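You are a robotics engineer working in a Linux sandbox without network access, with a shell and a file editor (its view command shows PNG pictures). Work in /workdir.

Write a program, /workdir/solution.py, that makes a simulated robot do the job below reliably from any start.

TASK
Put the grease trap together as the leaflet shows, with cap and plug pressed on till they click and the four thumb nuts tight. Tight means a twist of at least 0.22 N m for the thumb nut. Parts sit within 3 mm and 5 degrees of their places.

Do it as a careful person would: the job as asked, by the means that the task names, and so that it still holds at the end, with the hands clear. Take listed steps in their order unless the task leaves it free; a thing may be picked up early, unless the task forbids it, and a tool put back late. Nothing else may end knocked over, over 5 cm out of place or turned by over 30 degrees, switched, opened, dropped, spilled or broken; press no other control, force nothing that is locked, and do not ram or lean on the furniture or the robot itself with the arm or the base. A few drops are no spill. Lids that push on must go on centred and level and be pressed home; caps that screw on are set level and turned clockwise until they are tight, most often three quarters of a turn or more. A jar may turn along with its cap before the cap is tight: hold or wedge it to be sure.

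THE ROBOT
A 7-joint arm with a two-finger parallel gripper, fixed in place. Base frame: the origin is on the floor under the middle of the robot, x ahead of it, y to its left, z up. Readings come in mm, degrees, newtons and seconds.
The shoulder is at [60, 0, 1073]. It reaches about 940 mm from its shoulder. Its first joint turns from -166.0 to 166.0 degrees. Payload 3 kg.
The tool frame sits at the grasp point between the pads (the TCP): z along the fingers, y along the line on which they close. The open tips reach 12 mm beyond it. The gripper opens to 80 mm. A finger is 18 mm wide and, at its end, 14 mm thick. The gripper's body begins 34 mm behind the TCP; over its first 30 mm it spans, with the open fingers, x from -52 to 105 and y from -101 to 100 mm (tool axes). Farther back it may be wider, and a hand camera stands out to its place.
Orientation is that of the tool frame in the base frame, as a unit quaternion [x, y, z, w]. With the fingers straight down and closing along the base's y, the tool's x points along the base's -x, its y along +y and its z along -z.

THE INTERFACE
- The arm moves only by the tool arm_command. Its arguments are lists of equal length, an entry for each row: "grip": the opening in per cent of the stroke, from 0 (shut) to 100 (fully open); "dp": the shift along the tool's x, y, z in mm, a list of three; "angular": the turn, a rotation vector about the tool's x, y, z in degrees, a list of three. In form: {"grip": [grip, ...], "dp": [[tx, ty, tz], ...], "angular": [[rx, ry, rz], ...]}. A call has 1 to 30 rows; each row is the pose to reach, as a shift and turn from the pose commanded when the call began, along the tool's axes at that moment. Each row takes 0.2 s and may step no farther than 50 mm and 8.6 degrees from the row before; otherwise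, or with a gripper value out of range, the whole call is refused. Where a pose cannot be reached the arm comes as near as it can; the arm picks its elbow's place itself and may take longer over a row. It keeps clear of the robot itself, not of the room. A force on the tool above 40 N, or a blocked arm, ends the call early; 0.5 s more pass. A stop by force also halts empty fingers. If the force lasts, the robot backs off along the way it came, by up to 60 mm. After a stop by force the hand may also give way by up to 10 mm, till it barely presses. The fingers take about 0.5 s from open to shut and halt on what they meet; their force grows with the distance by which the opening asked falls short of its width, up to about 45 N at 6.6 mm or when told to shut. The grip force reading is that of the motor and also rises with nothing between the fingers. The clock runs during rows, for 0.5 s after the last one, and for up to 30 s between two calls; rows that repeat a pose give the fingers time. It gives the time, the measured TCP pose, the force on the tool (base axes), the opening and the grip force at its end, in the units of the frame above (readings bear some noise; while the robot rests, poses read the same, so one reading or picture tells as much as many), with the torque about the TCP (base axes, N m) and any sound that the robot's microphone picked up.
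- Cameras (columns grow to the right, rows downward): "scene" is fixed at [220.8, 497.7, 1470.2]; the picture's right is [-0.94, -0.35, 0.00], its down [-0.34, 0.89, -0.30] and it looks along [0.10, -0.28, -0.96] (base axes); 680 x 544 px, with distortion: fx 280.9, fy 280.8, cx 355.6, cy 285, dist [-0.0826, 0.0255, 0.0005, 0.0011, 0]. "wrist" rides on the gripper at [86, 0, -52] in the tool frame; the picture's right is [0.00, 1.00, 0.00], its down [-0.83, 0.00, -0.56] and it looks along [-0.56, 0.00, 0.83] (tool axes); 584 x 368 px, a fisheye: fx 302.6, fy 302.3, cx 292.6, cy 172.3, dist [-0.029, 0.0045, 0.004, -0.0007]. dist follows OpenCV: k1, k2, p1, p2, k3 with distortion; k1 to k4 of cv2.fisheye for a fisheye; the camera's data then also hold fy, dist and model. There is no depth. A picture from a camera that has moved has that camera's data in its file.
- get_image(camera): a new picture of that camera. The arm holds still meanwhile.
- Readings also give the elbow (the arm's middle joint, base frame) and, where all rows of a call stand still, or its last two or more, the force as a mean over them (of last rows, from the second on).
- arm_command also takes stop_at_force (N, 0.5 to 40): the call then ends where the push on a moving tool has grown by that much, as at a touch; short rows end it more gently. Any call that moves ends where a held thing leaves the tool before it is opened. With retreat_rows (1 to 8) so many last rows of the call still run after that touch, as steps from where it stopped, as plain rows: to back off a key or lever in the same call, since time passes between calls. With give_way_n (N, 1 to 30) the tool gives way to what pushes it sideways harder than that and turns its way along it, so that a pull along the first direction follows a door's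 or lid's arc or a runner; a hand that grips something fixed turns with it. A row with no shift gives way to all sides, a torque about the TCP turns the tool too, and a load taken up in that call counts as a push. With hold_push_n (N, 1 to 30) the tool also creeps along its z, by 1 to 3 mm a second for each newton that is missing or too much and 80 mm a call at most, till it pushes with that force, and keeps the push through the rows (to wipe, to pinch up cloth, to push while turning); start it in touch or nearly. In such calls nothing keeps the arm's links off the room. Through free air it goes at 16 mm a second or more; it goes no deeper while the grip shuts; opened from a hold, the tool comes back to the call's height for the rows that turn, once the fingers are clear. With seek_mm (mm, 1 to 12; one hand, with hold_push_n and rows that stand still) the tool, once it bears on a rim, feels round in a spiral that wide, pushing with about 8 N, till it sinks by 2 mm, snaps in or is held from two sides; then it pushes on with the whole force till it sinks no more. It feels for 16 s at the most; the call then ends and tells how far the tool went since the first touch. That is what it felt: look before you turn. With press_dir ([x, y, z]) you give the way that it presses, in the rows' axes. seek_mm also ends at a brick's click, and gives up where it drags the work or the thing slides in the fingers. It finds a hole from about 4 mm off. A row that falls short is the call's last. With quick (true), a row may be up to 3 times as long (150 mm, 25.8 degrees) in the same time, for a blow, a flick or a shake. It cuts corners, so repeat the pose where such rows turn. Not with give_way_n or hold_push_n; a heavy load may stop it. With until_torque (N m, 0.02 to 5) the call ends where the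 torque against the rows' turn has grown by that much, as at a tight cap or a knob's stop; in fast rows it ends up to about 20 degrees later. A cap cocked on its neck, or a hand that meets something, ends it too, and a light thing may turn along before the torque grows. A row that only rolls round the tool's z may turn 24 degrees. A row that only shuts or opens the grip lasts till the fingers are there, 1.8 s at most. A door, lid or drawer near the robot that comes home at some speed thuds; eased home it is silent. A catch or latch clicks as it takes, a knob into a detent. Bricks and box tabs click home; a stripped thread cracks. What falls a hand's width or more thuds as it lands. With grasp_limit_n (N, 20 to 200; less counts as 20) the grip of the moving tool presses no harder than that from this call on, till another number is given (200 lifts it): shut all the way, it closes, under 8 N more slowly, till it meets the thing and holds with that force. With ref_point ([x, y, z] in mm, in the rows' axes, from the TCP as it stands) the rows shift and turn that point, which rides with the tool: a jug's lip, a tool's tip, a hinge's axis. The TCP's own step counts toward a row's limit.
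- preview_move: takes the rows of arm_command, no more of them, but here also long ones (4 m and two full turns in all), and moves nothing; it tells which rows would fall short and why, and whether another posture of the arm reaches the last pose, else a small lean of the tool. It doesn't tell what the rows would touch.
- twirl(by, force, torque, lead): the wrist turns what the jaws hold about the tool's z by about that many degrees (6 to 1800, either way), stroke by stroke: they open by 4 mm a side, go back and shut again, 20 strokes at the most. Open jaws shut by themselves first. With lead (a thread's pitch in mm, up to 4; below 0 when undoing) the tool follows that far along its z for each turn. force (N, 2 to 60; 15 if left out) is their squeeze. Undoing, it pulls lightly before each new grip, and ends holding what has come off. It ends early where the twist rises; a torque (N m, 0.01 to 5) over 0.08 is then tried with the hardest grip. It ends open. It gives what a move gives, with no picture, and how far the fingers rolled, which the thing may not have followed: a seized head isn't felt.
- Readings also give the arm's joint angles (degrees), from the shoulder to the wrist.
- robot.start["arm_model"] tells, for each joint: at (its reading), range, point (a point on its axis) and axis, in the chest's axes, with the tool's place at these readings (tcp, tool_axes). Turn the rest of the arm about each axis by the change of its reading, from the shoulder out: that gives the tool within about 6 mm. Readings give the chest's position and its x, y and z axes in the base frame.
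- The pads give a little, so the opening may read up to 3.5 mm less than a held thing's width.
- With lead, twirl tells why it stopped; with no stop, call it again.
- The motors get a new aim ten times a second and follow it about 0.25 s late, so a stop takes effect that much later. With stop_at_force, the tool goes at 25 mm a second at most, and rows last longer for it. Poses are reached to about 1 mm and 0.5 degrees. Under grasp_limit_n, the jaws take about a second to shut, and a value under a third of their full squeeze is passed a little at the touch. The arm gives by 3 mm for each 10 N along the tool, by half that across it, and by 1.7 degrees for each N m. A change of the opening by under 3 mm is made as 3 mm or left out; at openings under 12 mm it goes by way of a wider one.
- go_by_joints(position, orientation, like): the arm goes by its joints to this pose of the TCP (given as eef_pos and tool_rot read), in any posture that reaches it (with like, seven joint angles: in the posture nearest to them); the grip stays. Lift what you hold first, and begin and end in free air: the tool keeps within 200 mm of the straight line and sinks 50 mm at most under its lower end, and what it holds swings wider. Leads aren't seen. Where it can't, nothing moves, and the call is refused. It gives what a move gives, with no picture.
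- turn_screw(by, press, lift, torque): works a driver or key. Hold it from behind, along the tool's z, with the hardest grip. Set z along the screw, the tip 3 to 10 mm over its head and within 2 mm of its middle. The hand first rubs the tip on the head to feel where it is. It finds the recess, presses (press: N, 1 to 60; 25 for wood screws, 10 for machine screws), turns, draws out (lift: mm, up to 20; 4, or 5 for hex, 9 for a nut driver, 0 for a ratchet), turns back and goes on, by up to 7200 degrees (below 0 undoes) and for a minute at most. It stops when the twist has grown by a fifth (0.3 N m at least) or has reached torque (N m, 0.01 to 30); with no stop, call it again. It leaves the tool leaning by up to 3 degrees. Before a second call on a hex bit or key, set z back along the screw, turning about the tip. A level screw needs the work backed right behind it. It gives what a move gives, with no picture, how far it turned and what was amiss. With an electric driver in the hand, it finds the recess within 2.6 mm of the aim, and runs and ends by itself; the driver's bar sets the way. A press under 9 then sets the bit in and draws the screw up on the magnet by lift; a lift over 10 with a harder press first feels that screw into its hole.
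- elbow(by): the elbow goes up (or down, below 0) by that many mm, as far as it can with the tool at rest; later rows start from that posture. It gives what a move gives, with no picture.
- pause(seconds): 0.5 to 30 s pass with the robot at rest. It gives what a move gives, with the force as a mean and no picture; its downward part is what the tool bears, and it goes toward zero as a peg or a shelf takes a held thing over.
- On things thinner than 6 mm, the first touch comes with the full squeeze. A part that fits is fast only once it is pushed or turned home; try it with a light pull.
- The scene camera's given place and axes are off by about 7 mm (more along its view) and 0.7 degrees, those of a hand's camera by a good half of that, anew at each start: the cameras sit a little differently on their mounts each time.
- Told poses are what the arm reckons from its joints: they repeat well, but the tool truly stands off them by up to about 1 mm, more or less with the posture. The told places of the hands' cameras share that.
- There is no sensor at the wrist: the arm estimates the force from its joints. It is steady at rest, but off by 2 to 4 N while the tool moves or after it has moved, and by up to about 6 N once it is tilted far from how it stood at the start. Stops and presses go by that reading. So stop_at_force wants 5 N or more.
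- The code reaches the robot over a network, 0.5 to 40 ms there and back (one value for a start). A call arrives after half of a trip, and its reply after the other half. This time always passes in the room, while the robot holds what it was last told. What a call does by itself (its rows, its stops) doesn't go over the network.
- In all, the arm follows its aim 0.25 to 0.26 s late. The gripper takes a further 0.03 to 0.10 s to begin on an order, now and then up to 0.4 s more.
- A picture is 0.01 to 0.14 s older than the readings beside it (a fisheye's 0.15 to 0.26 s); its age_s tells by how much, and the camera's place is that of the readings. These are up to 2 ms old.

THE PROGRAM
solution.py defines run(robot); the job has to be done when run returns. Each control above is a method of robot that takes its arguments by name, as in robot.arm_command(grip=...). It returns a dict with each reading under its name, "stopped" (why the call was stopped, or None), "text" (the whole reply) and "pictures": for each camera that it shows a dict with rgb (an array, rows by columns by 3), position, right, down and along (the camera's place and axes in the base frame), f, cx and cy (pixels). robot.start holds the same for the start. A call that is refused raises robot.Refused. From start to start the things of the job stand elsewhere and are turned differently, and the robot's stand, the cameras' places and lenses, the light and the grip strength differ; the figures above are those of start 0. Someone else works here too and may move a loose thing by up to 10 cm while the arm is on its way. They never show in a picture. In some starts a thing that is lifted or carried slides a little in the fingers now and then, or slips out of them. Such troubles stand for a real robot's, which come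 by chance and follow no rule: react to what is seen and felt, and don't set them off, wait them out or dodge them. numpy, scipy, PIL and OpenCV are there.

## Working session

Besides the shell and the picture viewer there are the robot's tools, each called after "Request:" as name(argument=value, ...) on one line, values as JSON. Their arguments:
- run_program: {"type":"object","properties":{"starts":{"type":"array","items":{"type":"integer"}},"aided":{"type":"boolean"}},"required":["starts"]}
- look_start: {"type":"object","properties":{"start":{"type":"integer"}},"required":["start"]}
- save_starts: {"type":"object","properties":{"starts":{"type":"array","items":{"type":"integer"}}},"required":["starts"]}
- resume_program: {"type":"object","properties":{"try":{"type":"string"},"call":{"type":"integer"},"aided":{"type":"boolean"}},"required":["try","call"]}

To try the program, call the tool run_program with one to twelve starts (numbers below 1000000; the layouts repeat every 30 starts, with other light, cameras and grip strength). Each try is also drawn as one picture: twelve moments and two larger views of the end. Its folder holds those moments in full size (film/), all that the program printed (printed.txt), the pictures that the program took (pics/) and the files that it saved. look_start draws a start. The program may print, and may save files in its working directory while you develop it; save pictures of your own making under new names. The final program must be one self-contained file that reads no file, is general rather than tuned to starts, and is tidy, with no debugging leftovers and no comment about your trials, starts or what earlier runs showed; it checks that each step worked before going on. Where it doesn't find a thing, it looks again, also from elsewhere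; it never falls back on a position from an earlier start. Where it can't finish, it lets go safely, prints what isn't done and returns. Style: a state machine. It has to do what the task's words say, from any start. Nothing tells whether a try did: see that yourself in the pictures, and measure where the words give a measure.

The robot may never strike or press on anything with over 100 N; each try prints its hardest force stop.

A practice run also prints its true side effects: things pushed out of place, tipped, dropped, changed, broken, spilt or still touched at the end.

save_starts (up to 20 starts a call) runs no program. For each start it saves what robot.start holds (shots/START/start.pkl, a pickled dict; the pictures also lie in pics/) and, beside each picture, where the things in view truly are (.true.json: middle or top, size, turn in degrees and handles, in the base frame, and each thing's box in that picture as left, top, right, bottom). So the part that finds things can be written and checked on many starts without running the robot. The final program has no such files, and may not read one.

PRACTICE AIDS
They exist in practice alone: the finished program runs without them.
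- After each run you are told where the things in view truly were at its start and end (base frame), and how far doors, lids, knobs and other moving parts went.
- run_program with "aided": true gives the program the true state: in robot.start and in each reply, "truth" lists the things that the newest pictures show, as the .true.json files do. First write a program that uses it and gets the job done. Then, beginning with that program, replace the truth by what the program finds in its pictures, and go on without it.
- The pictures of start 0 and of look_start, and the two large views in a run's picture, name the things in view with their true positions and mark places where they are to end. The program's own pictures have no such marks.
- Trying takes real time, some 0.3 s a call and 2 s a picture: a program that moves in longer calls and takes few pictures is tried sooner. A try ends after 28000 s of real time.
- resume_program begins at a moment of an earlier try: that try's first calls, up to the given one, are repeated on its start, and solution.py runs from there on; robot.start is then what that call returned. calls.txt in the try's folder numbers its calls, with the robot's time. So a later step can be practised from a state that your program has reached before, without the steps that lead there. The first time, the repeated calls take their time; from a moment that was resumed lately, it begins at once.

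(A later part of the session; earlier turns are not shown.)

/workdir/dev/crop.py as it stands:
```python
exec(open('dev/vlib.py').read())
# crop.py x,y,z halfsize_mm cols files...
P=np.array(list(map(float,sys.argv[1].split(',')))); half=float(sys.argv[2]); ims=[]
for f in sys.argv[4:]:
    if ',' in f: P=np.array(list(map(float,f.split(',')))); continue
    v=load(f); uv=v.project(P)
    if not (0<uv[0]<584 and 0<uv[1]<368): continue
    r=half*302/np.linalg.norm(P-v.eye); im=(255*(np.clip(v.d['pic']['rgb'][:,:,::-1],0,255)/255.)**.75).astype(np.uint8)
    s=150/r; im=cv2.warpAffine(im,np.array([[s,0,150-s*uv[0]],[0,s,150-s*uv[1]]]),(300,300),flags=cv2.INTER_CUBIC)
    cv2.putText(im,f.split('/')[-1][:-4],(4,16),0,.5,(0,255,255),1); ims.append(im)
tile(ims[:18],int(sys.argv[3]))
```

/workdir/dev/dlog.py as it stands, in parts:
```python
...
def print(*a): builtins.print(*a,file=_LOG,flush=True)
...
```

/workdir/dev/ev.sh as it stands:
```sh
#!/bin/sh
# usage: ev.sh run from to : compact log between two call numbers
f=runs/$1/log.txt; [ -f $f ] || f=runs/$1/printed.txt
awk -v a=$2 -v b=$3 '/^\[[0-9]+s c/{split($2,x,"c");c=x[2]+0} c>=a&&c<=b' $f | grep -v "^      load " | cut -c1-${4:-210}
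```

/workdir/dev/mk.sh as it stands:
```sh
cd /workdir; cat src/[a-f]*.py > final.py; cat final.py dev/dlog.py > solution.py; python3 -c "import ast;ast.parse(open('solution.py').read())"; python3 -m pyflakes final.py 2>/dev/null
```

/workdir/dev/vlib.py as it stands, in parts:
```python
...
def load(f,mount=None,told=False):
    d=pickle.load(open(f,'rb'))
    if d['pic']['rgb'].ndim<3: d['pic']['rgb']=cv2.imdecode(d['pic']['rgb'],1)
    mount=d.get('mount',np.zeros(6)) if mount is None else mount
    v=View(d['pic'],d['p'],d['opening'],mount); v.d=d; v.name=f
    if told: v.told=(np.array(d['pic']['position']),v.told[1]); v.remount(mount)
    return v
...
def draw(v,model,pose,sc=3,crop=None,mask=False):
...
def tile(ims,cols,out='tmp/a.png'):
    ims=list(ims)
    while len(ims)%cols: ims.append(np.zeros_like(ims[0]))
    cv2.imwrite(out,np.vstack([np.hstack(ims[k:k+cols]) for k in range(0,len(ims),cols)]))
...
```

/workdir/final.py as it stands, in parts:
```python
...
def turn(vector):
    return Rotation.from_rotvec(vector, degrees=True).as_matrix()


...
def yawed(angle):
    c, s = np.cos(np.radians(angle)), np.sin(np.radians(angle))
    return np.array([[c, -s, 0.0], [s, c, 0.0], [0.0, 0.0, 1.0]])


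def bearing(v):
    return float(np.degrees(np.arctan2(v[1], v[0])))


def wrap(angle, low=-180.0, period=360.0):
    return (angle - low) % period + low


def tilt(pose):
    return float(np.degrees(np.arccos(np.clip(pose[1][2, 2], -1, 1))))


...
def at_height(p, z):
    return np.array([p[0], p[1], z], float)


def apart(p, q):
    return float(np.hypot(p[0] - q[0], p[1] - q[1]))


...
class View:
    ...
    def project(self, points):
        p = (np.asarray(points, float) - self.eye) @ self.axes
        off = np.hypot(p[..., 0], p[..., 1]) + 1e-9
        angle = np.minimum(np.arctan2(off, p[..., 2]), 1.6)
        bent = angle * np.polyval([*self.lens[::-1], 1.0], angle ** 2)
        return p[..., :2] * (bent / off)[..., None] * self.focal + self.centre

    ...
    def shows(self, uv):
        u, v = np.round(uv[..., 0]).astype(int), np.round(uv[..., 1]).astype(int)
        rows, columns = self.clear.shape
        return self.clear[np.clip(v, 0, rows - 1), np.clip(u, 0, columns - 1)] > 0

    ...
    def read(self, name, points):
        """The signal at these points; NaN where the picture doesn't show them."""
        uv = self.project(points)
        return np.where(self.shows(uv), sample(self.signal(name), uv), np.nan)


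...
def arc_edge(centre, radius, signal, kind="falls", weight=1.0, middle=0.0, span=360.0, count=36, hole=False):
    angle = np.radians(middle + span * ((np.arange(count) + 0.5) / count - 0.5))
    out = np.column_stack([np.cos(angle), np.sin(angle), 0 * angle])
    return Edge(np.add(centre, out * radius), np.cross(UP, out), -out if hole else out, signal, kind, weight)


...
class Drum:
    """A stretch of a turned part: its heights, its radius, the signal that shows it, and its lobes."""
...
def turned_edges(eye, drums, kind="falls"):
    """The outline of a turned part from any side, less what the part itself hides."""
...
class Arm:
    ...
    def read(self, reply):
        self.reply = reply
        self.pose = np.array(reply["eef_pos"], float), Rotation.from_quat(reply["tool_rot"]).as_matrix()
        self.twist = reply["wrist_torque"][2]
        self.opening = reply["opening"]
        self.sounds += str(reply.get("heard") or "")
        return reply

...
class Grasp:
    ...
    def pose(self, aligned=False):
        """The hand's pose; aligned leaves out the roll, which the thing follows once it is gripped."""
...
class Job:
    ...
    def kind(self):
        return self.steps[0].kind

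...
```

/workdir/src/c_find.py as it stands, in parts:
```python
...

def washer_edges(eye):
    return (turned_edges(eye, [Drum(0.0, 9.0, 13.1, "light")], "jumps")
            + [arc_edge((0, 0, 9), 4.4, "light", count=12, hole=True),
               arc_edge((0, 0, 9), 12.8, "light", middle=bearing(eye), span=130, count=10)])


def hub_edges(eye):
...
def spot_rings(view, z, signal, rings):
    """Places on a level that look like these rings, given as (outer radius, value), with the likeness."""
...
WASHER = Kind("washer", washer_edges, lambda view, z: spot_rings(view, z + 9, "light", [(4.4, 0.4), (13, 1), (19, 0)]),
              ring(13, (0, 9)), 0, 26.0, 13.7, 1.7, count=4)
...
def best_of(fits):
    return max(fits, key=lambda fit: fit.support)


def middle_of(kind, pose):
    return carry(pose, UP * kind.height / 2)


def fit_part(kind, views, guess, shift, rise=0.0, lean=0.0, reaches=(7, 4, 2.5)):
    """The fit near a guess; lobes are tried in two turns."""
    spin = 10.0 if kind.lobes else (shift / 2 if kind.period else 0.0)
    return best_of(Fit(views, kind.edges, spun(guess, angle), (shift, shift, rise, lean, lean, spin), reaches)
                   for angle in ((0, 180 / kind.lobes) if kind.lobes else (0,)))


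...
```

Request:
resume_program(try="023_start132", call=423, aided=true)

```text
start 132: the program ran to its end; ended at 985 s after 27 calls; force stops 0; side effects: trap nut is still touched; picture: runs/025_start132/film.png
truly, at the start (base frame, mm): grease trap middle [517.0, 453.0, 828.0], turned -50.0 degrees; screen plate middle [874.0, 334.0, 817.0], turned -40.0 degrees; weir plate middle [825.0, 276.0, 817.0], turned -40.0 degrees; scum plate middle [849.0, 305.0, 817.0], turned -40.0 degrees; strainer basket middle [754.0, 221.0, 779.0], turned 39.0 degrees; dip pipe middle [682.0, 41.0, 799.0], turned -114.0 degrees; trap lid middle [257.0, 669.0, 756.0], turned -138.0 degrees; nylon washer middle [367.0, 285.0, 744.0], turned 173.0 degrees; nylon washer middle [590.0, 170.0, 744.0], turned 123.0 degrees; nylon washer middle [458.0, 234.0, 744.0], turned 42.0 degrees; nylon washer middle [748.0, 97.0, 744.0], turned 5.0 degrees; pipe cap middle [603.0, 72.0, 753.0], turned -59.0 degrees; sampling plug middle [652.0, 145.0, 752.0], turned 167.0 degrees; thumb nut middle [253.0, 443.0, 753.0], turned 148.0 degrees; thumb nut middle [303.0, 402.0, 753.0], turned 131.0 degrees; thumb nut middle [343.0, 353.0, 753.0], turned 128.0 degrees
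truly, at the end (base frame, mm): grease trap middle [517.0, 453.0, 828.0], turned -50.0 degrees; trap lid middle [517.0, 452.0, 908.0], turned -50.0 degrees; nylon washer middle [541.0, 578.0, 901.0], turned 180.0 degrees; nylon washer middle [493.0, 328.0, 901.0], turned 142.0 degrees; nylon washer middle [391.0, 451.0, 901.0], turned 65.0 degrees; nylon washer middle [645.0, 479.0, 766.0], turned 12.0 degrees; sampling plug middle [460.0, 520.0, 903.0], turned -140.0 degrees; thumb nut middle [541.0, 578.0, 919.0], turned -18.0 degrees; thumb nut middle [493.0, 329.0, 919.0], turned -14.0 degrees; thumb nut middle [343.0, 353.0, 753.0], turned 128.0 degrees; thumb nut middle [421.0, 305.0, 753.0], turned 134.0 degrees; plate stand middle [849.0, 309.0, 758.0], turned -40.0 degrees
p0 [([517.0, 452.0, 908.0], 0, -50.0), ([645.0, 456.0, 903.0], 0, 37.0)]
p1 [([517.0, 452.0, 908.0], 0, -50.0), ([645.0, 456.0, 903.0], 0, 37.0)]
p2 [([517.0, 452.0, 908.0], 0, -50.0), ([645.0, 456.0, 904.0], 0, 37.0)]
p3 [([517.0, 452.0, 908.0], 0, -50.0), ([645.0, 456.0, 904.0], 0, 37.0)]
p4 [([517.0, 452.0, 908.0], 0, -50.0), ([645.0, 456.0, 904.0], 0, 37.0)]
p5 [([517.0, 452.0, 908.0], 0, -50.0), ([645.0, 456.0, 905.0], 0, 37.0)]
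p6 [([517.0, 452.0, 908.0], 0, -50.0), ([645.0, 456.0, 905.0], 0, 37.0)]
p7 [([517.0, 452.0, 908.0], 0, -50.0), ([645.0, 456.0, 906.0], 0, 37.0)]
p8 [([517.0, 452.0, 908.0], 0, -50.0), ([645.0, 456.0, 906.0], 0, 37.0)]
p9 [([517.0, 452.0, 908.0], 0, -50.0), ([645.0, 456.0, 906.0], 0, 37.0)]
p10 [([517.0, 452.0, 908.0], 0, -50.0), ([645.0, 456.0, 907.0], 0, 37.0)]
p11 [([517.0, 452.0, 908.0], 0, -50.0), ([645.0, 456.0, 907.0], 0, 37.0)]
p12 [([517.0, 452.0, 908.0], 0, -50.0), ([645.0, 456.0, 907.0], 0, 37.0)]
p13 [([517.0, 452.0, 908.0], 0, -50.0), ([645.0, 456.0, 908.0], 0, 37.0)]
p14 [([517.0, 452.0, 908.0], 0, -50.0), ([645.0, 456.0, 908.0], 0, 37.0)]
p15 [([517.0, 452.0, 908.0], 0, -50.0), ([645.0, 456.0, 908.0], 0, 37.0)]
p16 [([517.0, 452.0, 908.0], 0, -50.0), ([645.0, 456.0, 909.0], 0, 37.0)]
p17 [([517.0, 452.0, 908.0], 0, -50.0), ([645.0, 456.0, 909.0], 0, 37.0)]
p18 [([517.0, 452.0, 908.0], 0, -50.0), ([645.0, 456.0, 909.0], 0, 37.0)]
p19 [([517.0, 452.0, 908.0], 0, -50.0), ([645.0, 456.0, 910.0], 0, 37.0)]
p20 [([517.0, 452.0, 908.0], 0, -50.0), ([645.0, 456.0, 910.0], 0, 37.0)]
p21 [([517.0, 452.0, 908.0], 0, -50.0), ([645.0, 456.0, 910.0], 0, 37.0)]
p22 [([517.0, 452.0, 908.0], 0, -50.0), ([645.0, 456.0, 911.0], 0, 37.0)]
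p23 [([517.0, 452.0, 908.0], 0, -50.0), ([645.0, 456.0, 911.0], 0, 37.0)]
p24 [([517.0, 452.0, 908.0], 0, -50.0), ([645.0, 456.0, 912.0], 0, 37.0)]
p25 [([517.0, 452.0, 908.0], 0, -50.0), ([645.0, 456.0, 912.0], 0, 37.0)]
985.0
```

```bash
cd /workdir && cat > solution.py <<'EOF'
import numpy as np, cv2, time
def show(robot,tag):
    o=robot.get_image(camera='scene')
    print(tag,[(t['centre'],t['tilt'],t.get('yaw')) for t in o['truth'] if 'washer' in t['name'] and t['centre'][0]>600 or 'lid' in t['name']])
def run(robot):
    o=robot.arm_command(grip=[60],dp=[[0,0,0]],angular=[[0,0,0]]); print(o['time_s'],o['opening'],o['wrist_torque'])
    for k in range(14):
        show(robot,'p%d'%k); time.sleep(0.08)
    print(robot.pause(seconds=0.5)['time_s'])
    show(robot,'end')
EOF
```

```text
(no output)
```

Request:
resume_program(try="023_start132", call=423, aided=true)

```text
start 132: the program ran to its end; ended at 986 s after 17 calls; force stops 0; side effects: none; picture: runs/026_start132/film.png
truly, at the start (base frame, mm): grease trap middle [517.0, 453.0, 828.0], turned -50.0 degrees; screen plate middle [874.0, 334.0, 817.0], turned -40.0 degrees; weir plate middle [825.0, 276.0, 817.0], turned -40.0 degrees; scum plate middle [849.0, 305.0, 817.0], turned -40.0 degrees; strainer basket middle [754.0, 221.0, 779.0], turned 39.0 degrees; dip pipe middle [682.0, 41.0, 799.0], turned -114.0 degrees; trap lid middle [257.0, 669.0, 756.0], turned -138.0 degrees; nylon washer middle [367.0, 285.0, 744.0], turned 173.0 degrees; nylon washer middle [590.0, 170.0, 744.0], turned 123.0 degrees; nylon washer middle [458.0, 234.0, 744.0], turned 42.0 degrees; nylon washer middle [748.0, 97.0, 744.0], turned 5.0 degrees; pipe cap middle [603.0, 72.0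, 753.0], turned -59.0 degrees; sampling plug middle [652.0, 145.0, 752.0], turned 167.0 degrees; thumb nut middle [253.0, 443.0, 753.0], turned 148.0 degrees; thumb nut middle [303.0, 402.0, 753.0], turned 131.0 degrees; thumb nut middle [343.0, 353.0, 753.0], turned 128.0 degrees
truly, at the end (base frame, mm): grease trap middle [517.0, 453.0, 828.0], turned -50.0 degrees; trap lid middle [517.0, 452.0, 908.0], turned -50.0 degrees; nylon washer middle [541.0, 578.0, 901.0], turned 180.0 degrees; nylon washer middle [493.0, 328.0, 901.0], turned 142.0 degrees; nylon washer middle [391.0, 451.0, 901.0], turned 65.0 degrees; nylon washer middle [730.0, 499.0, 744.0], turned 83.0 degrees; sampling plug middle [460.0, 520.0, 903.0], turned -140.0 degrees; thumb nut middle [541.0, 578.0, 919.0], turned -18.0 degrees; thumb nut middle [493.0, 329.0, 919.0], turned -15.0 degrees; thumb nut middle [343.0, 353.0, 753.0], turned 128.0 degrees; thumb nut middle [421.0, 305.0, 753.0], turned 134.0 degrees; plate stand middle [849.0, 309.0, 758.0], turned -40.0 degrees
983.5 47.9 [0.26, 0.06, 0.08]
p0 [([517.0, 452.0, 908.0], 0, -50.0), ([645.0, 456.0, 909.0], 0, 37.0)]
p1 [([517.0, 452.0, 908.0], 0, -50.0), ([645.0, 456.0, 910.0], 0, 37.0)]
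p2 [([517.0, 452.0, 908.0], 0, -50.0), ([645.0, 456.0, 911.0], 0, 37.0)]
p3 [([517.0, 452.0, 908.0], 0, -50.0), ([645.0, 456.0, 912.0], 0, 37.0)]
p4 [([517.0, 452.0, 908.0], 0, -50.0), ([645.0, 456.0, 912.0], 0, 37.0)]
p5 [([517.0, 452.0, 908.0], 0, -50.0), ([645.0, 456.0, 913.0], 0, 37.0)]
p6 [([517.0, 452.0, 908.0], 0, -50.0), ([645.0, 456.0, 914.0], 0, 37.0)]
p7 [([517.0, 452.0, 908.0], 0, -50.0), ([645.0, 456.0, 915.0], 0, 37.0)]
p8 [([517.0, 452.0, 908.0], 0, -50.0), ([645.0, 456.0, 915.0], 0, 37.0)]
p9 [([517.0, 452.0, 908.0], 0, -50.0), ([649.0, 456.0, 913.0], 68, 48.0)]
p10 [([517.0, 452.0, 908.0], 0, -50.0), ([651.0, 456.0, 915.0], 68, 51.0)]
p11 [([517.0, 452.0, 908.0], 0, -50.0), ([660.0, 454.0, 910.0], 86, 93.0)]
p12 [([517.0, 452.0, 908.0], 0, -50.0), ([677.0, 458.0, 894.0], 150, 159.0)]
p13 [([517.0, 452.0, 908.0], 0, -50.0), ([700.0, 466.0, 779.0], 27, 131.0)]
985.9
end [([517.0, 452.0, 908.0], 0, -50.0), ([730.0, 499.0, 744.0], 0, 83.0)]
```

```bash
cd /workdir && sh dev/mk.sh; sh dev/ev.sh 023_start143 620 720 200 | grep -v "truth nylon\|noted\|look v" | cut -c1-200 | head -90
```

```text
[1534s c626 2134r] approach thumb nut at [400.4 134.  740. ] tilt 0 pitch 8 roll 0 off 0 slant 1 swerve 0 aside False spin 0 room 5
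      fit_part approach [399.9 133.9 740. ] tilt 0 [-0.5  0.2  0.   0.   0.   0.5] sup 0.70 shown 1.00
      view sup 0.70
[1549s c629 2141r] take thumb nut 
[1560s c633 2149r] bring thumb nut held [ 3.2  0.  22.6] open 34.6 F [-1.4  0.2 -1.3]
      truth held [-0.1 -0.  13. ] 0 thumb nut
      fit measure_held [ 1.7 -0.3  0.   0.   0.   0. ] sup 0.90 shown 1.00
      fit track_trap [-0.9 -0.3  0.   0.   0.   0.1] sup 0.82 shown 0.56
      fit_part shows_seated [499.4 415.2 897.5] tilt 0 [-0.  -0.4  0.5  0.   0.   0. ] sup 0.62 shown 0.77
[1570s c637 2158r] insert thumb nut 
[1572s c638 2164r] screw thumb nut over 8.3 F [-1.2 -0.6  0.2] xy [ 0.3 -0.4]
      >> 1666.6 [499.4 415.1 928.3] [-2.4 -2.  -1.4] open 34.9 ['stopped in row 16: the torque grew by the amount asked; the commanded pose is now the measured one']
[1674s c678 2472r] release thumb nut over -0.3 F [ 0.  -1.5  4.2] xy [ 0.4 -0.1]
[1678s c681 2481r] check thumb nut sounds 
      fit track_trap [ 0.2  0.5  0.   0.   0.  -0.3] sup 0.84 shown 0.46
      fit_part shows_seated [500.3 415.7 904.1] tilt 0 [-0.6 -0.  -1.9  0.   0.  -1.4] sup 0.85 shown 1.00
[1680s c683 2484r] find thumb nut 
      fit_part confirm [447.7  97.2 740. ] tilt 0 [-0.6 -0.6  0.   0.   0.  -0.3] sup 0.84 shown 1.00
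      fit_fallen confirm [457.  106.4 743.4] tilt 40 [ 0.7  0.1  0.1  1.4 -2.2 -1.2] sup 0.81 shown 1.00
[1691s c690 2494r] approach thumb nut at [447.7  97.2 740. ] tilt 0 pitch 8 roll 0 off 0 slant 1 swerve 0 aside False spin 20 room 10
      fit_part approach [447.3  96.4 740. ] tilt 0 [-0.8 -0.4  0.   0.   0.   1. ] sup 0.78 shown 1.00
      view sup 0.78
[1705s c693 2502r] take thumb nut 
[1715s c697 2509r] bring thumb nut held [ 2.7  0.  22.7] open 34.9 F [ 0.8 -1.5  0.8]
      fit measure_held [ 1.3 -0.7  0.   0.   0.   0. ] sup 0.90 shown 1.00
      fit track_trap [-0.2 -0.7  0.   0.   0.   0. ] sup 0.71 shown 0.53
      fit_part shows_seated [467.4 163.8 898.8] tilt 0 [ 0.4 -0.3  1.8  0.   0.   0. ] sup 0.28 shown 0.73
      fit track_trap [-1.  1.  0.  0.  0. -0.] sup 0.87 shown 0.60
      fit_part shows_seated [467.2 166.2 895.9] tilt 0 [-0.5  0.1 -1.1  0.   0.   0. ] sup 0.24 shown 1.00
      fit track_trap [0.8 0.4 0.  0.  0.  0.1] sup 0.87 shown 0.49
      fit_part shows_seated [468.1 165.4 898.5] tilt 0 [-0.3 -0.3  1.5  0.   0.   0. ] sup 0.20 shown 0.94
      fit track_trap [ 1.2 -0.8  0.   0.   0.  -0. ] sup 0.66 shown 0.35
      fit_part shows_seated [468.8 163.6 899.1] tilt 0 [ 0.3 -0.2  2.1  0.   0.   0. ] sup 0.38 shown 0.88
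[1741s c707 2536r] step_back thumb nut 
[1767s c715 2557r] find washer 
      fit_part confirm [ 808.4 -112.4  740. ] tilt 0 [ 4.8 -3.3  0.   0.   0.   0. ] sup 0.32 shown 1.00
[1775s c719 2563r] find washer 
[1775s c719 2563r] search washer 
```

```bash
cd /workdir && python3 dev/crop.py 724,432,753 45 6 runs/023_start132/v09*.pkl runs/023_start132/v10*.pkl runs/023_start132/v11*.pkl runs/023_start132/v12*.pkl && echo ok
```

```text
ok
```

View /workdir/tmp/a.png

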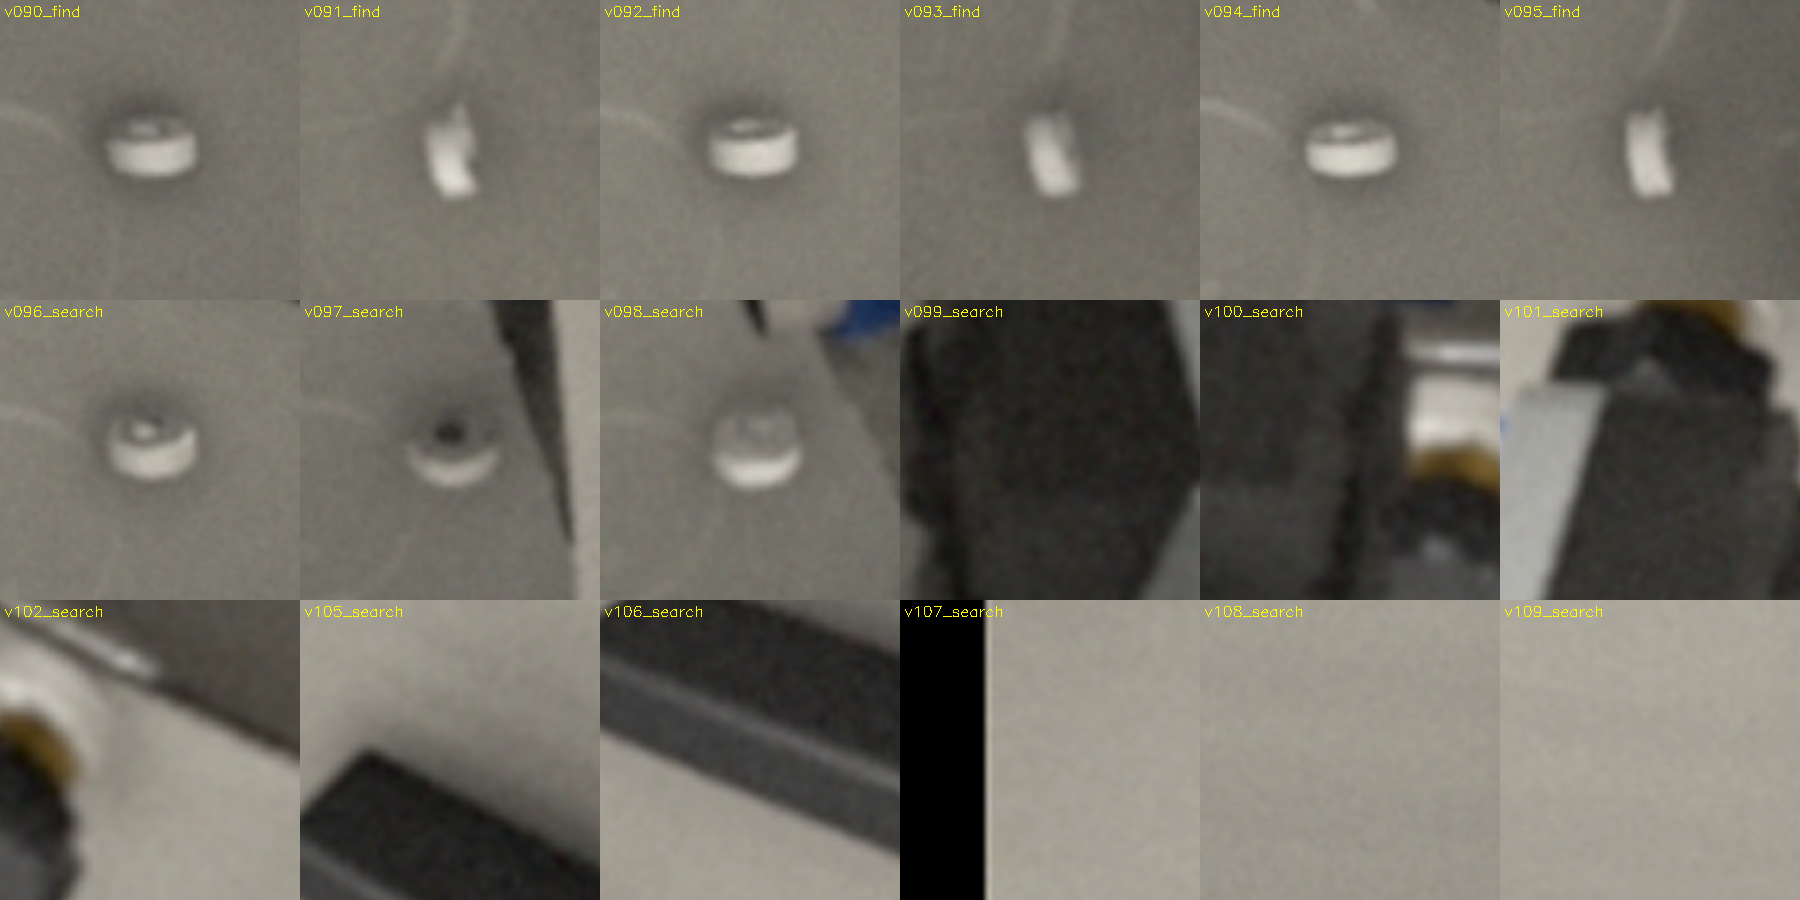

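```bash
cd /workdir && sh dev/ev.sh 023_start143 720 830 200 | grep -v "truth nylon\|noted\|look v" | cut -c1-220 | head -60; sh dev/ev.sh 023_start132 455 480 200 | grep -v "truth nylon" | cut -c1-200 | head -50
```

```text
[1790s c727 2577r] find washer 
      fit_part confirm [456.8 166.2 897. ] tilt 0 [ 0.9 -0.2  0.   0.   0.   0. ] sup 0.76 shown 1.00
[1796s c731 2585r] approach washer at [456.8 166.2 897. ] tilt 0 pitch 4 roll 0 off 0 slant 1 swerve 0 aside False spin -20 room 2
      fit_part approach [457.  165.5 897. ] tilt 0 [ 0.2 -0.7  0.   0.   0.   0. ] sup 0.82 shown 1.00
      view sup 0.82
[1805s c734 2591r] take washer 
      >> 1811.7 [455.1 166.  931.1] [0.3 0.3 0.2] open 0.0 ['stopped in row 5: the held thing left the tool; the commanded pose is now the measured one']
[1812s c737 2605r] lost washer at [455.1 166.  931.1] local [  69.2 -106.5  191.1]
[1814s c740 2610r] check washer sounds 
      fit track_trap [ 0.3  0.7  0.   0.   0.  -0.3] sup 0.21 shown 0.93
      fit track_trap [ 0. -0.  0.  0.  0.  0.] sup 0.91 shown 0.94
      fit track_trap [-0. -0.  0.  0.  0.  0.] sup 0.79 shown 0.96
      fit track_trap [-0.1 -0.   0.   0.   0.   0. ] sup 0.89 shown 0.81
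      fit_part shows_seated [441.4 163.6 898.5] tilt 0 [-0.3 -0.1  1.5  0.   0.   0. ] sup 0.19 shown 1.00
      fit track_trap [ 0.8 -0.1  0.   0.   0.  -0. ] sup 0.90 shown 0.53
      fit_part shows_seated [442.1 162.5 898.4] tilt 0 [ 0.3 -0.1  1.4  0.   0.   0. ] sup 0.31 shown 1.00
[1834s c753 2627r] retake washer 
      fit_part retake [441.6 163.  898.3] tilt 2 [-0.3 -0.2  1.3 -1.6 -0.2  0. ] sup 0.20 shown 1.00
      fit_part retake [442.  163.1 905.3] tilt 0 [-0.2  0.2 -2.7  0.3 -0.1  0. ] sup 0.21 shown 1.00
      fit_part retake [441.1 164.4 921.3] tilt 2 [-1.8  0.2  2.3 -2.1 -1.3  0. ] sup 0.16 shown 1.00
      fit_part retake [440.8 158.2 931.5] tilt 1 [ 3.  -3.7  1.5 -0.1 -0.7  0. ] sup 0.17 shown 1.00
[1844s c760 2638r] find washer 
      fit_part confirm [431.6 163.5 897. ] tilt 0 [ 0.3 -0.1  0.   0.   0.   0. ] sup 0.79 shown 1.00
[1854s c764 2650r] approach washer at [431.6 163.5 897. ] tilt 0 pitch 4 roll 0 off 0 slant 1 swerve 0 aside False spin -20 room 2
      fit_part approach [431.8 162.8 897. ] tilt 0 [ 0.2 -0.6  0.   0.   0.   0. ] sup 0.77 shown 1.00
      view sup 0.77
[1863s c767 2656r] take washer 
      >> 1869.6 [433.4 163.1 916.1] [ 0.  -1.   0.1] open 0.0 ['stopped in row 4: the force on the tool passed its limit at 40 N (the readings are from after the stop); the commanded pose is now the m
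[1870s c770 2670r] lost washer at [433.4 163.1 916.1] local [  74.6 -104.7  176.1]
[1873s c773 2680r] check washer sounds 
      fit track_trap [ 0.5 -3.2  0.   0.   0.  -0.2] sup 0.26 shown 0.90
      fit track_trap [ 0.  0.  0.  0.  0. -0.] sup 0.89 shown 0.92
      fit track_trap [-0.1  0.   0.   0.   0.   0. ] sup 0.81 shown 0.97
      fit track_trap [-0.6  0.1  0.   0.   0.  -0. ] sup 0.85 shown 0.89
      fit_part shows_seated [420.6 160.6 897.4] tilt 0 [-0.1 -0.1  0.4  0.   0.   0. ] sup 0.27 shown 1.00
      fit track_trap [ 1.3 -0.   0.   0.   0.   0.1] sup 0.87 shown 0.53
      fit_part shows_seated [421.8 159.4 897.4] tilt 0 [0.1 0.1 0.4 0.  0.  0. ] sup 0.18 shown 1.00
[1892s c786 2695r] retake washer 
      fit_part retake [421.2 159.1 897.7] tilt 4 [-0.  -0.5  0.7 -3.3 -2.6  0. ] sup 0.26 shown 1.00
      fit_part retake [419.8 156.9 908.7] tilt 4 [ 1.1 -2.8  0.7 -2.1 -2.9  0. ] sup 0.31 shown 1.00
      fit_part retake [423.2 159.5 919.8] tilt 1 [ 0.7  1.4  0.8 -1.1  0.1  0. ] sup 0.12 shown 1.00
      fit_part retake [422.  157.8 931.6] tilt 1 [ 1.5 -0.5  1.6  0.2 -0.9  0. ] sup 0.19 shown 1.00
[1902s c793 2704r] find washer 
      fit_part confirm [857.5  42.8 740. ] tilt 0 [-6.   5.5  0.   0.   0.   0. ] sup 0.09 shown 1.00
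[1913s c797 2714r] find washer 
      fit_part confirm [412.5 162.8 897. ] tilt 0 [ 0.1 -0.1  0.   0.   0.   0. ] sup 0.82 shown 1.00
[1923s c801 2723r] approach washer at [412.5 162.8 897. ] tilt 0 pitch 0 roll 0 off 0 slant 0 swerve 0 aside False spin 10 room 12
      fit_part approach [412.6 162.6 897. ] tilt 0 [ 0.1 -0.1  0.   0.   0.   0. ] sup 0.77 shown 1.00
      view sup 0.77
[1929s c804 2729r] take washer 
      >> 1936.2 [412.3 162.  950.6] [-3.4  0.8 -1.1] open 0.0 ['stopped in row 9: the held thing left the tool; the commanded pose is now the measured one']
[1936s c807 2745r] lost washer at [412.3 162.  950.6] local [  72.7 -104.4  210.6]
[1939s c810 2754r] check washer sounds 
      fit track_trap [-0.7 -3.7  0.   0.   0.   0.4] sup 0.30 shown 0.87
      fit track_trap [ 0.1 -0.   0.   0.   0.   0. ] sup 0.88 shown 0.93
      fit track_trap [0. 0. 0. 0. 0. 0.] sup 0.83 shown 0.98
      fit track_trap [-0.4  0.1  0.   0.   0.  -0. ] sup 0.86 shown 0.87
      fit_part shows_seated [403.6 159.6 897.6] tilt 0 [-0.1 -0.1  0.6  0.   0.   0. ] sup 0.22 shown 1.00
      fit track_trap [ 1.1 -0.2  0.   0.   0.   0.2] sup 0.79 shown 0.54
      fit_part shows_seated [404.4 158.1 897.5] tilt 0 [ 0.2 -0.2  0.5  0.   0.   0. ] sup 0.19 shown 1.00
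[1052s c458 1601r] step_back thumb nut 
    look v089_step_back [ 588.5  410.4 1039.9] spin -0 err [-0.   0.3 -0.1] q3 1.1
      noted thum(255,669)0.70
[1080s c469 1623r] find washer 
    look v090_find [ 790.7  250.4 1040.1] spin 0 err [-0.1 -0.5  0.1] q3 -4.7
    look v091_find [ 807.7  195.7 1039.8] spin 94 err [ 0.3 -0.4 -0.2] q3 7.8
      noted
      noted
      fit_part confirm [954.3 311.  740. ] tilt 0 [2.7 4.9 0.  0.  0.  0. ] sup 0.21 shown 1.00
[1087s c473 1630r] find washer 
    look v092_find [ 785.7  265.9 1039.9] spin 0 err [ 0.1  0.3 -0.1] q3 -3.2
    look v093_find [ 803.1  210.9 1039.6] spin 94 err [-0.3  0.1 -0.4] q3 9.2
      noted
      noted
      fit_part confirm [941.5 323.6 740. ] tilt 0 [1.9 1.6 0.  0.  0.  0. ] sup 0.26 shown 1.00
[1096s c477 1638r] find washer 
    look v094_find [ 744.   360.1 1039.8] spin 0 err [ 0.1  0.4 -0.2] q3 -0.3
    look v095_find [ 770.   304.2 1040. ] spin 95 err [-0.3  0.   0. ] q3 11.9
      noted
      noted
      fit_part confirm [836.1 404.3 740. ] tilt 0 [-0.4 -4.1  0.   0.   0.   0. ] sup 0.22 shown 1.00
```

```bash
cd /workdir && python3 - <<'EOF'
import re
p='src/c_find.py'; s=open(p).read()
s=s.replace('''def washer_edges(eye):
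    return (turned_edges(eye, [Drum(0.0, 9.0, 13.1, "light")], "jumps")
            + [arc_edge((0, 0, 9), 4.4, "light", count=12, hole=True),
               arc_edge((0, 0, 9), 12.8, "light", middle=bearing(eye), span=130, count=10)])
''','''def washer_edges(eye):
    face = UP * 9.0 * (eye[2] > 4.5)
    return (turned_edges(eye, [Drum(0.0, 9.0, 13.1, "light")], "jumps")
            + [arc_edge(face, 4.4, "light", count=12, hole=True),
               arc_edge(face, 12.8, "light", "jumps", middle=bearing(eye), span=130, count=10)])
''')
open(p,'w').write(s)
EOF
cat > dev/w1.py <<'EOF'
exec(open('dev/vlib.py').read())
WASHER.tilts=(90,)
def ff(kind, views, middle, z, ways):
    rough = []
    for angle in kind.tilts:
        for way in ways:
            axes = yawed(way) @ turn([0, angle, 0])
            foot = at_height(middle - axes[:, 2] * kind.height / 2, z - (kind.body @ axes[2]).min())
            rough.append(Fit(views, kind.edges, (foot, axes), (5, 5, 5, 10, 10, 0), (8, 4)))
    return best_of(fit_part(kind, views, fit.pose, 2.0, 2.0, 5.0) for fit in sorted(rough, key=lambda fit: -fit.support)[:3])
P=np.array([724,432,753.]); ims=[]
for f in sorted(glob.glob('runs/023_start132/v*.pkl'))[88:135]:
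    v=load(f); uv=v.project(P)
    T=[t for t in v.d['truth'] if 'washer' in t['name'] and t['tilt']>60]
    if not T or not v.shows(uv): continue
    out=[]
    for rings,h in (([(7,1),(17,0)],22),([(9,1),(19,0)],20),([(4.4, 0.4), (13, 1), (19, 0)],9)):
        g=spot_rings(v,740+h,'light',rings)
        near=[(k,round(l,2),round(apart(p[0],P))) for k,(p,l) in enumerate(g) if apart(p[0],P)<25]
        out.append((near,sum(l>.55 for _,l in g)))
    t=time.time(); fit=ff(WASHER,[v],P+[3,-2,0],740,range(0,180,30))
    print(f[-16:-4],out,'sup %.2f tilt %.0f'%(fit.support,tilt(fit.pose)),middle_of(WASHER,fit.pose),'%.0f'%wrap(bearing(fit.pose[1][:,2]),0,180),'%.2fs'%(time.time()-t))
    ims.append(draw(v,washer_edges,fit.pose,6,(300,300)))
tile(ims[:18],6)
EOF
python3 dev/w1.py
```

```text
89_step_back [([], 3), ([], 9), ([], 7)] sup 0.03 tilt 87 [727.3  429.7  753.38] 94 0.06s
32/v090_find [([(2, 0.66, 2)], 6), ([(2, 0.71, 1)], 5), ([(5, 0.51, 4)], 4)] sup 0.73 tilt 73 [725.25 432.42 755.28] 28 0.05s
32/v091_find [([(0, 0.65, 1)], 2), ([(2, 0.64, 1)], 5), ([], 2)] sup 0.69 tilt 91 [723.67 430.04 754.37] 23 0.06s
32/v092_find [([(2, 0.66, 1)], 4), ([(2, 0.68, 2)], 7), ([(12, 0.48, 4)], 3)] sup 0.66 tilt 73 [725.51 431.51 755.36] 29 0.06s
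32/v093_find [([(0, 0.66, 1)], 1), ([(1, 0.69, 2)], 3), ([(11, 0.45, 9)], 1)] sup 0.77 tilt 76 [725.91 431.52 755.  ] 34 0.06s
32/v094_find [([(1, 0.65, 2)], 4), ([(1, 0.74, 2)], 6), ([(6, 0.52, 1)], 3)] sup 0.74 tilt 72 [725.64 433.68 754.14] 35 0.05s
32/v095_find [([(0, 0.67, 2)], 2), ([(0, 0.67, 1)], 2), ([(11, 0.43, 8)], 2)] sup 0.81 tilt 86 [724.92 430.82 755.  ] 33 0.06s
/v096_search [([(3, 0.62, 1)], 6), ([(3, 0.66, 1)], 6), ([(8, 0.49, 4)], 5)] sup 0.56 tilt 69 [725.03 432.74 756.  ] 26 0.05s
/v097_search [([(5, 0.56, 3)], 10), ([(10, 0.55, 4)], 10), ([], 4)] sup 0.77 tilt 92 [723.1  432.31 751.17] 34 0.06s
/v098_search [([(0, 0.69, 1)], 8), ([(0, 0.76, 2)], 9), ([(3, 0.61, 10)], 5)] sup 0.64 tilt 102 [722.66 433.64 751.29] 92 0.05s
/v102_search [([], 5), ([], 6), ([], 2)] sup 0.58 tilt 78 [730.72 416.54 753.22] 122 0.05s
/v105_search [([], 3), ([], 4), ([], 3)] sup 0.38 tilt 87 [725.06 427.29 749.73] 87 0.05s
/v106_search [([], 1), ([], 1), ([], 1)] sup 0.41 tilt 94 [727.67 433.26 753.37] 180 0.05s
/v107_search [([], 1), ([], 2), ([], 3)] sup 0.03 tilt 89 [727.32 429.1  753.81] 0 0.05s
/v108_search [([], 3), ([], 6), ([], 5)] sup 0.05 tilt 91 [728.31 428.28 753.75] 1 0.05s
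/v109_search [([], 5), ([], 8), ([], 6)] sup 0.05 tilt 92 [726.34 430.97 752.63] 120 0.05s
/v112_search [([], 4), ([], 7), ([], 3)] sup 0.85 tilt 106 [721.93 434.1  754.14] 46 0.05s
/v113_search [([], 4), ([], 5), ([], 1)] sup 0.79 tilt 91 [722.59 433.51 754.39] 167 0.05s
32/v116_find [([(3, 0.65, 0)], 5), ([(3, 0.71, 2)], 7), ([(7, 0.52, 6)], 2)] sup 0.73 tilt 74 [725.63 431.55 755.12] 25 0.05s
32/v117_find [([(0, 0.65, 0)], 2), ([(1, 0.67, 1)], 5), ([(9, 0.44, 11)], 1)] sup 0.64 tilt 83 [725.85 431.66 754.37] 21 0.06s
32/v118_find [([(2, 0.68, 1)], 4), ([(2, 0.72, 2)], 5), ([(6, 0.52, 4)], 3)] sup 0.60 tilt 72 [723.96 433.86 756.3 ] 30 0.05s
32/v119_find [([(0, 0.68, 1)], 2), ([(0, 0.7, 1)], 5), ([(9, 0.43, 9)], 1)] sup 0.75 tilt 79 [725.62 430.05 754.45] 32 0.05s
32/v120_find [([(3, 0.64, 3)], 5), ([(3, 0.67, 3)], 8), ([(11, 0.47, 5)], 3)] sup 0.65 tilt 72 [725.1  431.05 755.52] 28 0.05s
32/v121_find [([(0, 0.65, 2)], 3), ([(1, 0.66, 2)], 5), ([(6, 0.46, 9)], 2)] sup 0.66 tilt 79 [725.86 430.41 754.11] 29 0.05s
32/v122_find [([(1, 0.65, 4)], 4), ([(1, 0.75, 2)], 7), ([(5, 0.53, 0)], 3)] sup 0.65 tilt 74 [725.38 432.56 754.64] 31 0.05s
32/v123_find [([(0, 0.61, 1)], 2), ([(0, 0.64, 1)], 2), ([(13, 0.43, 7)], 1)] sup 0.87 tilt 86 [724.27 431.07 755.92] 33 0.05s
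32/v124_find [([(2, 0.66, 1)], 5), ([(2, 0.66, 1)], 5), ([], 3)] sup 0.63 tilt 72 [725.3  431.28 755.6 ] 29 0.05s
32/v125_find [([(0, 0.65, 2)], 2), ([(1, 0.67, 1)], 5), ([(6, 0.47, 10)], 1)] sup 0.62 tilt 82 [725.72 431.11 753.61] 25 0.06s
/v126_search [([(0, 0.67, 2)], 2), ([(1, 0.7, 1)], 5), ([(7, 0.47, 9)], 2)] sup 0.67 tilt 90 [723.46 429.24 754.17] 24 0.05s
/v127_search [([(0, 0.66, 2)], 2), ([(1, 0.68, 2)], 7), ([(4, 0.52, 11)], 3)] sup 0.62 tilt 65 [728.05 431.19 756.3 ] 19 0.05s
/v128_search [([(1, 0.53, 3)], 1), ([(4, 0.5, 5)], 2), ([], 3)] sup 0.67 tilt 69 [727.18 433.68 755.36] 24 0.05s
/v129_search [([(0, 0.6, 3)], 2), ([(0, 0.71, 4)], 5), ([(1, 0.63, 20)], 3)] sup 0.98 tilt 105 [723.03 434.96 753.51] 58 0.06s
/v131_search [([], 3), ([], 6), ([], 2)] sup 0.90 tilt 101 [719.64 433.38 754.48] 88 0.05s
/v132_search [([], 4), ([], 11), ([], 6)] sup 1.00 tilt 89 [717.04 430.18 755.46] 64 0.05s
/v133_search [([(2, 0.62, 7)], 3), ([(2, 0.63, 7)], 4), ([(7, 0.5, 5)], 2)] sup 0.81 tilt 112 [724.33 435.57 753.64] 37 0.05s
/v134_search [([(1, 0.63, 4)], 2), ([(0, 0.71, 4)], 2), ([(0, 0.68, 8)], 1)] sup 0.76 tilt 115 [725.25 435.15 754.55] 34 0.06s
32/v135_find [([(0, 0.64, 0)], 3), ([(0, 0.63, 1)], 2), ([], 1)] sup 0.88 tilt 87 [724.11 432.12 754.34] 35 0.05s
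```

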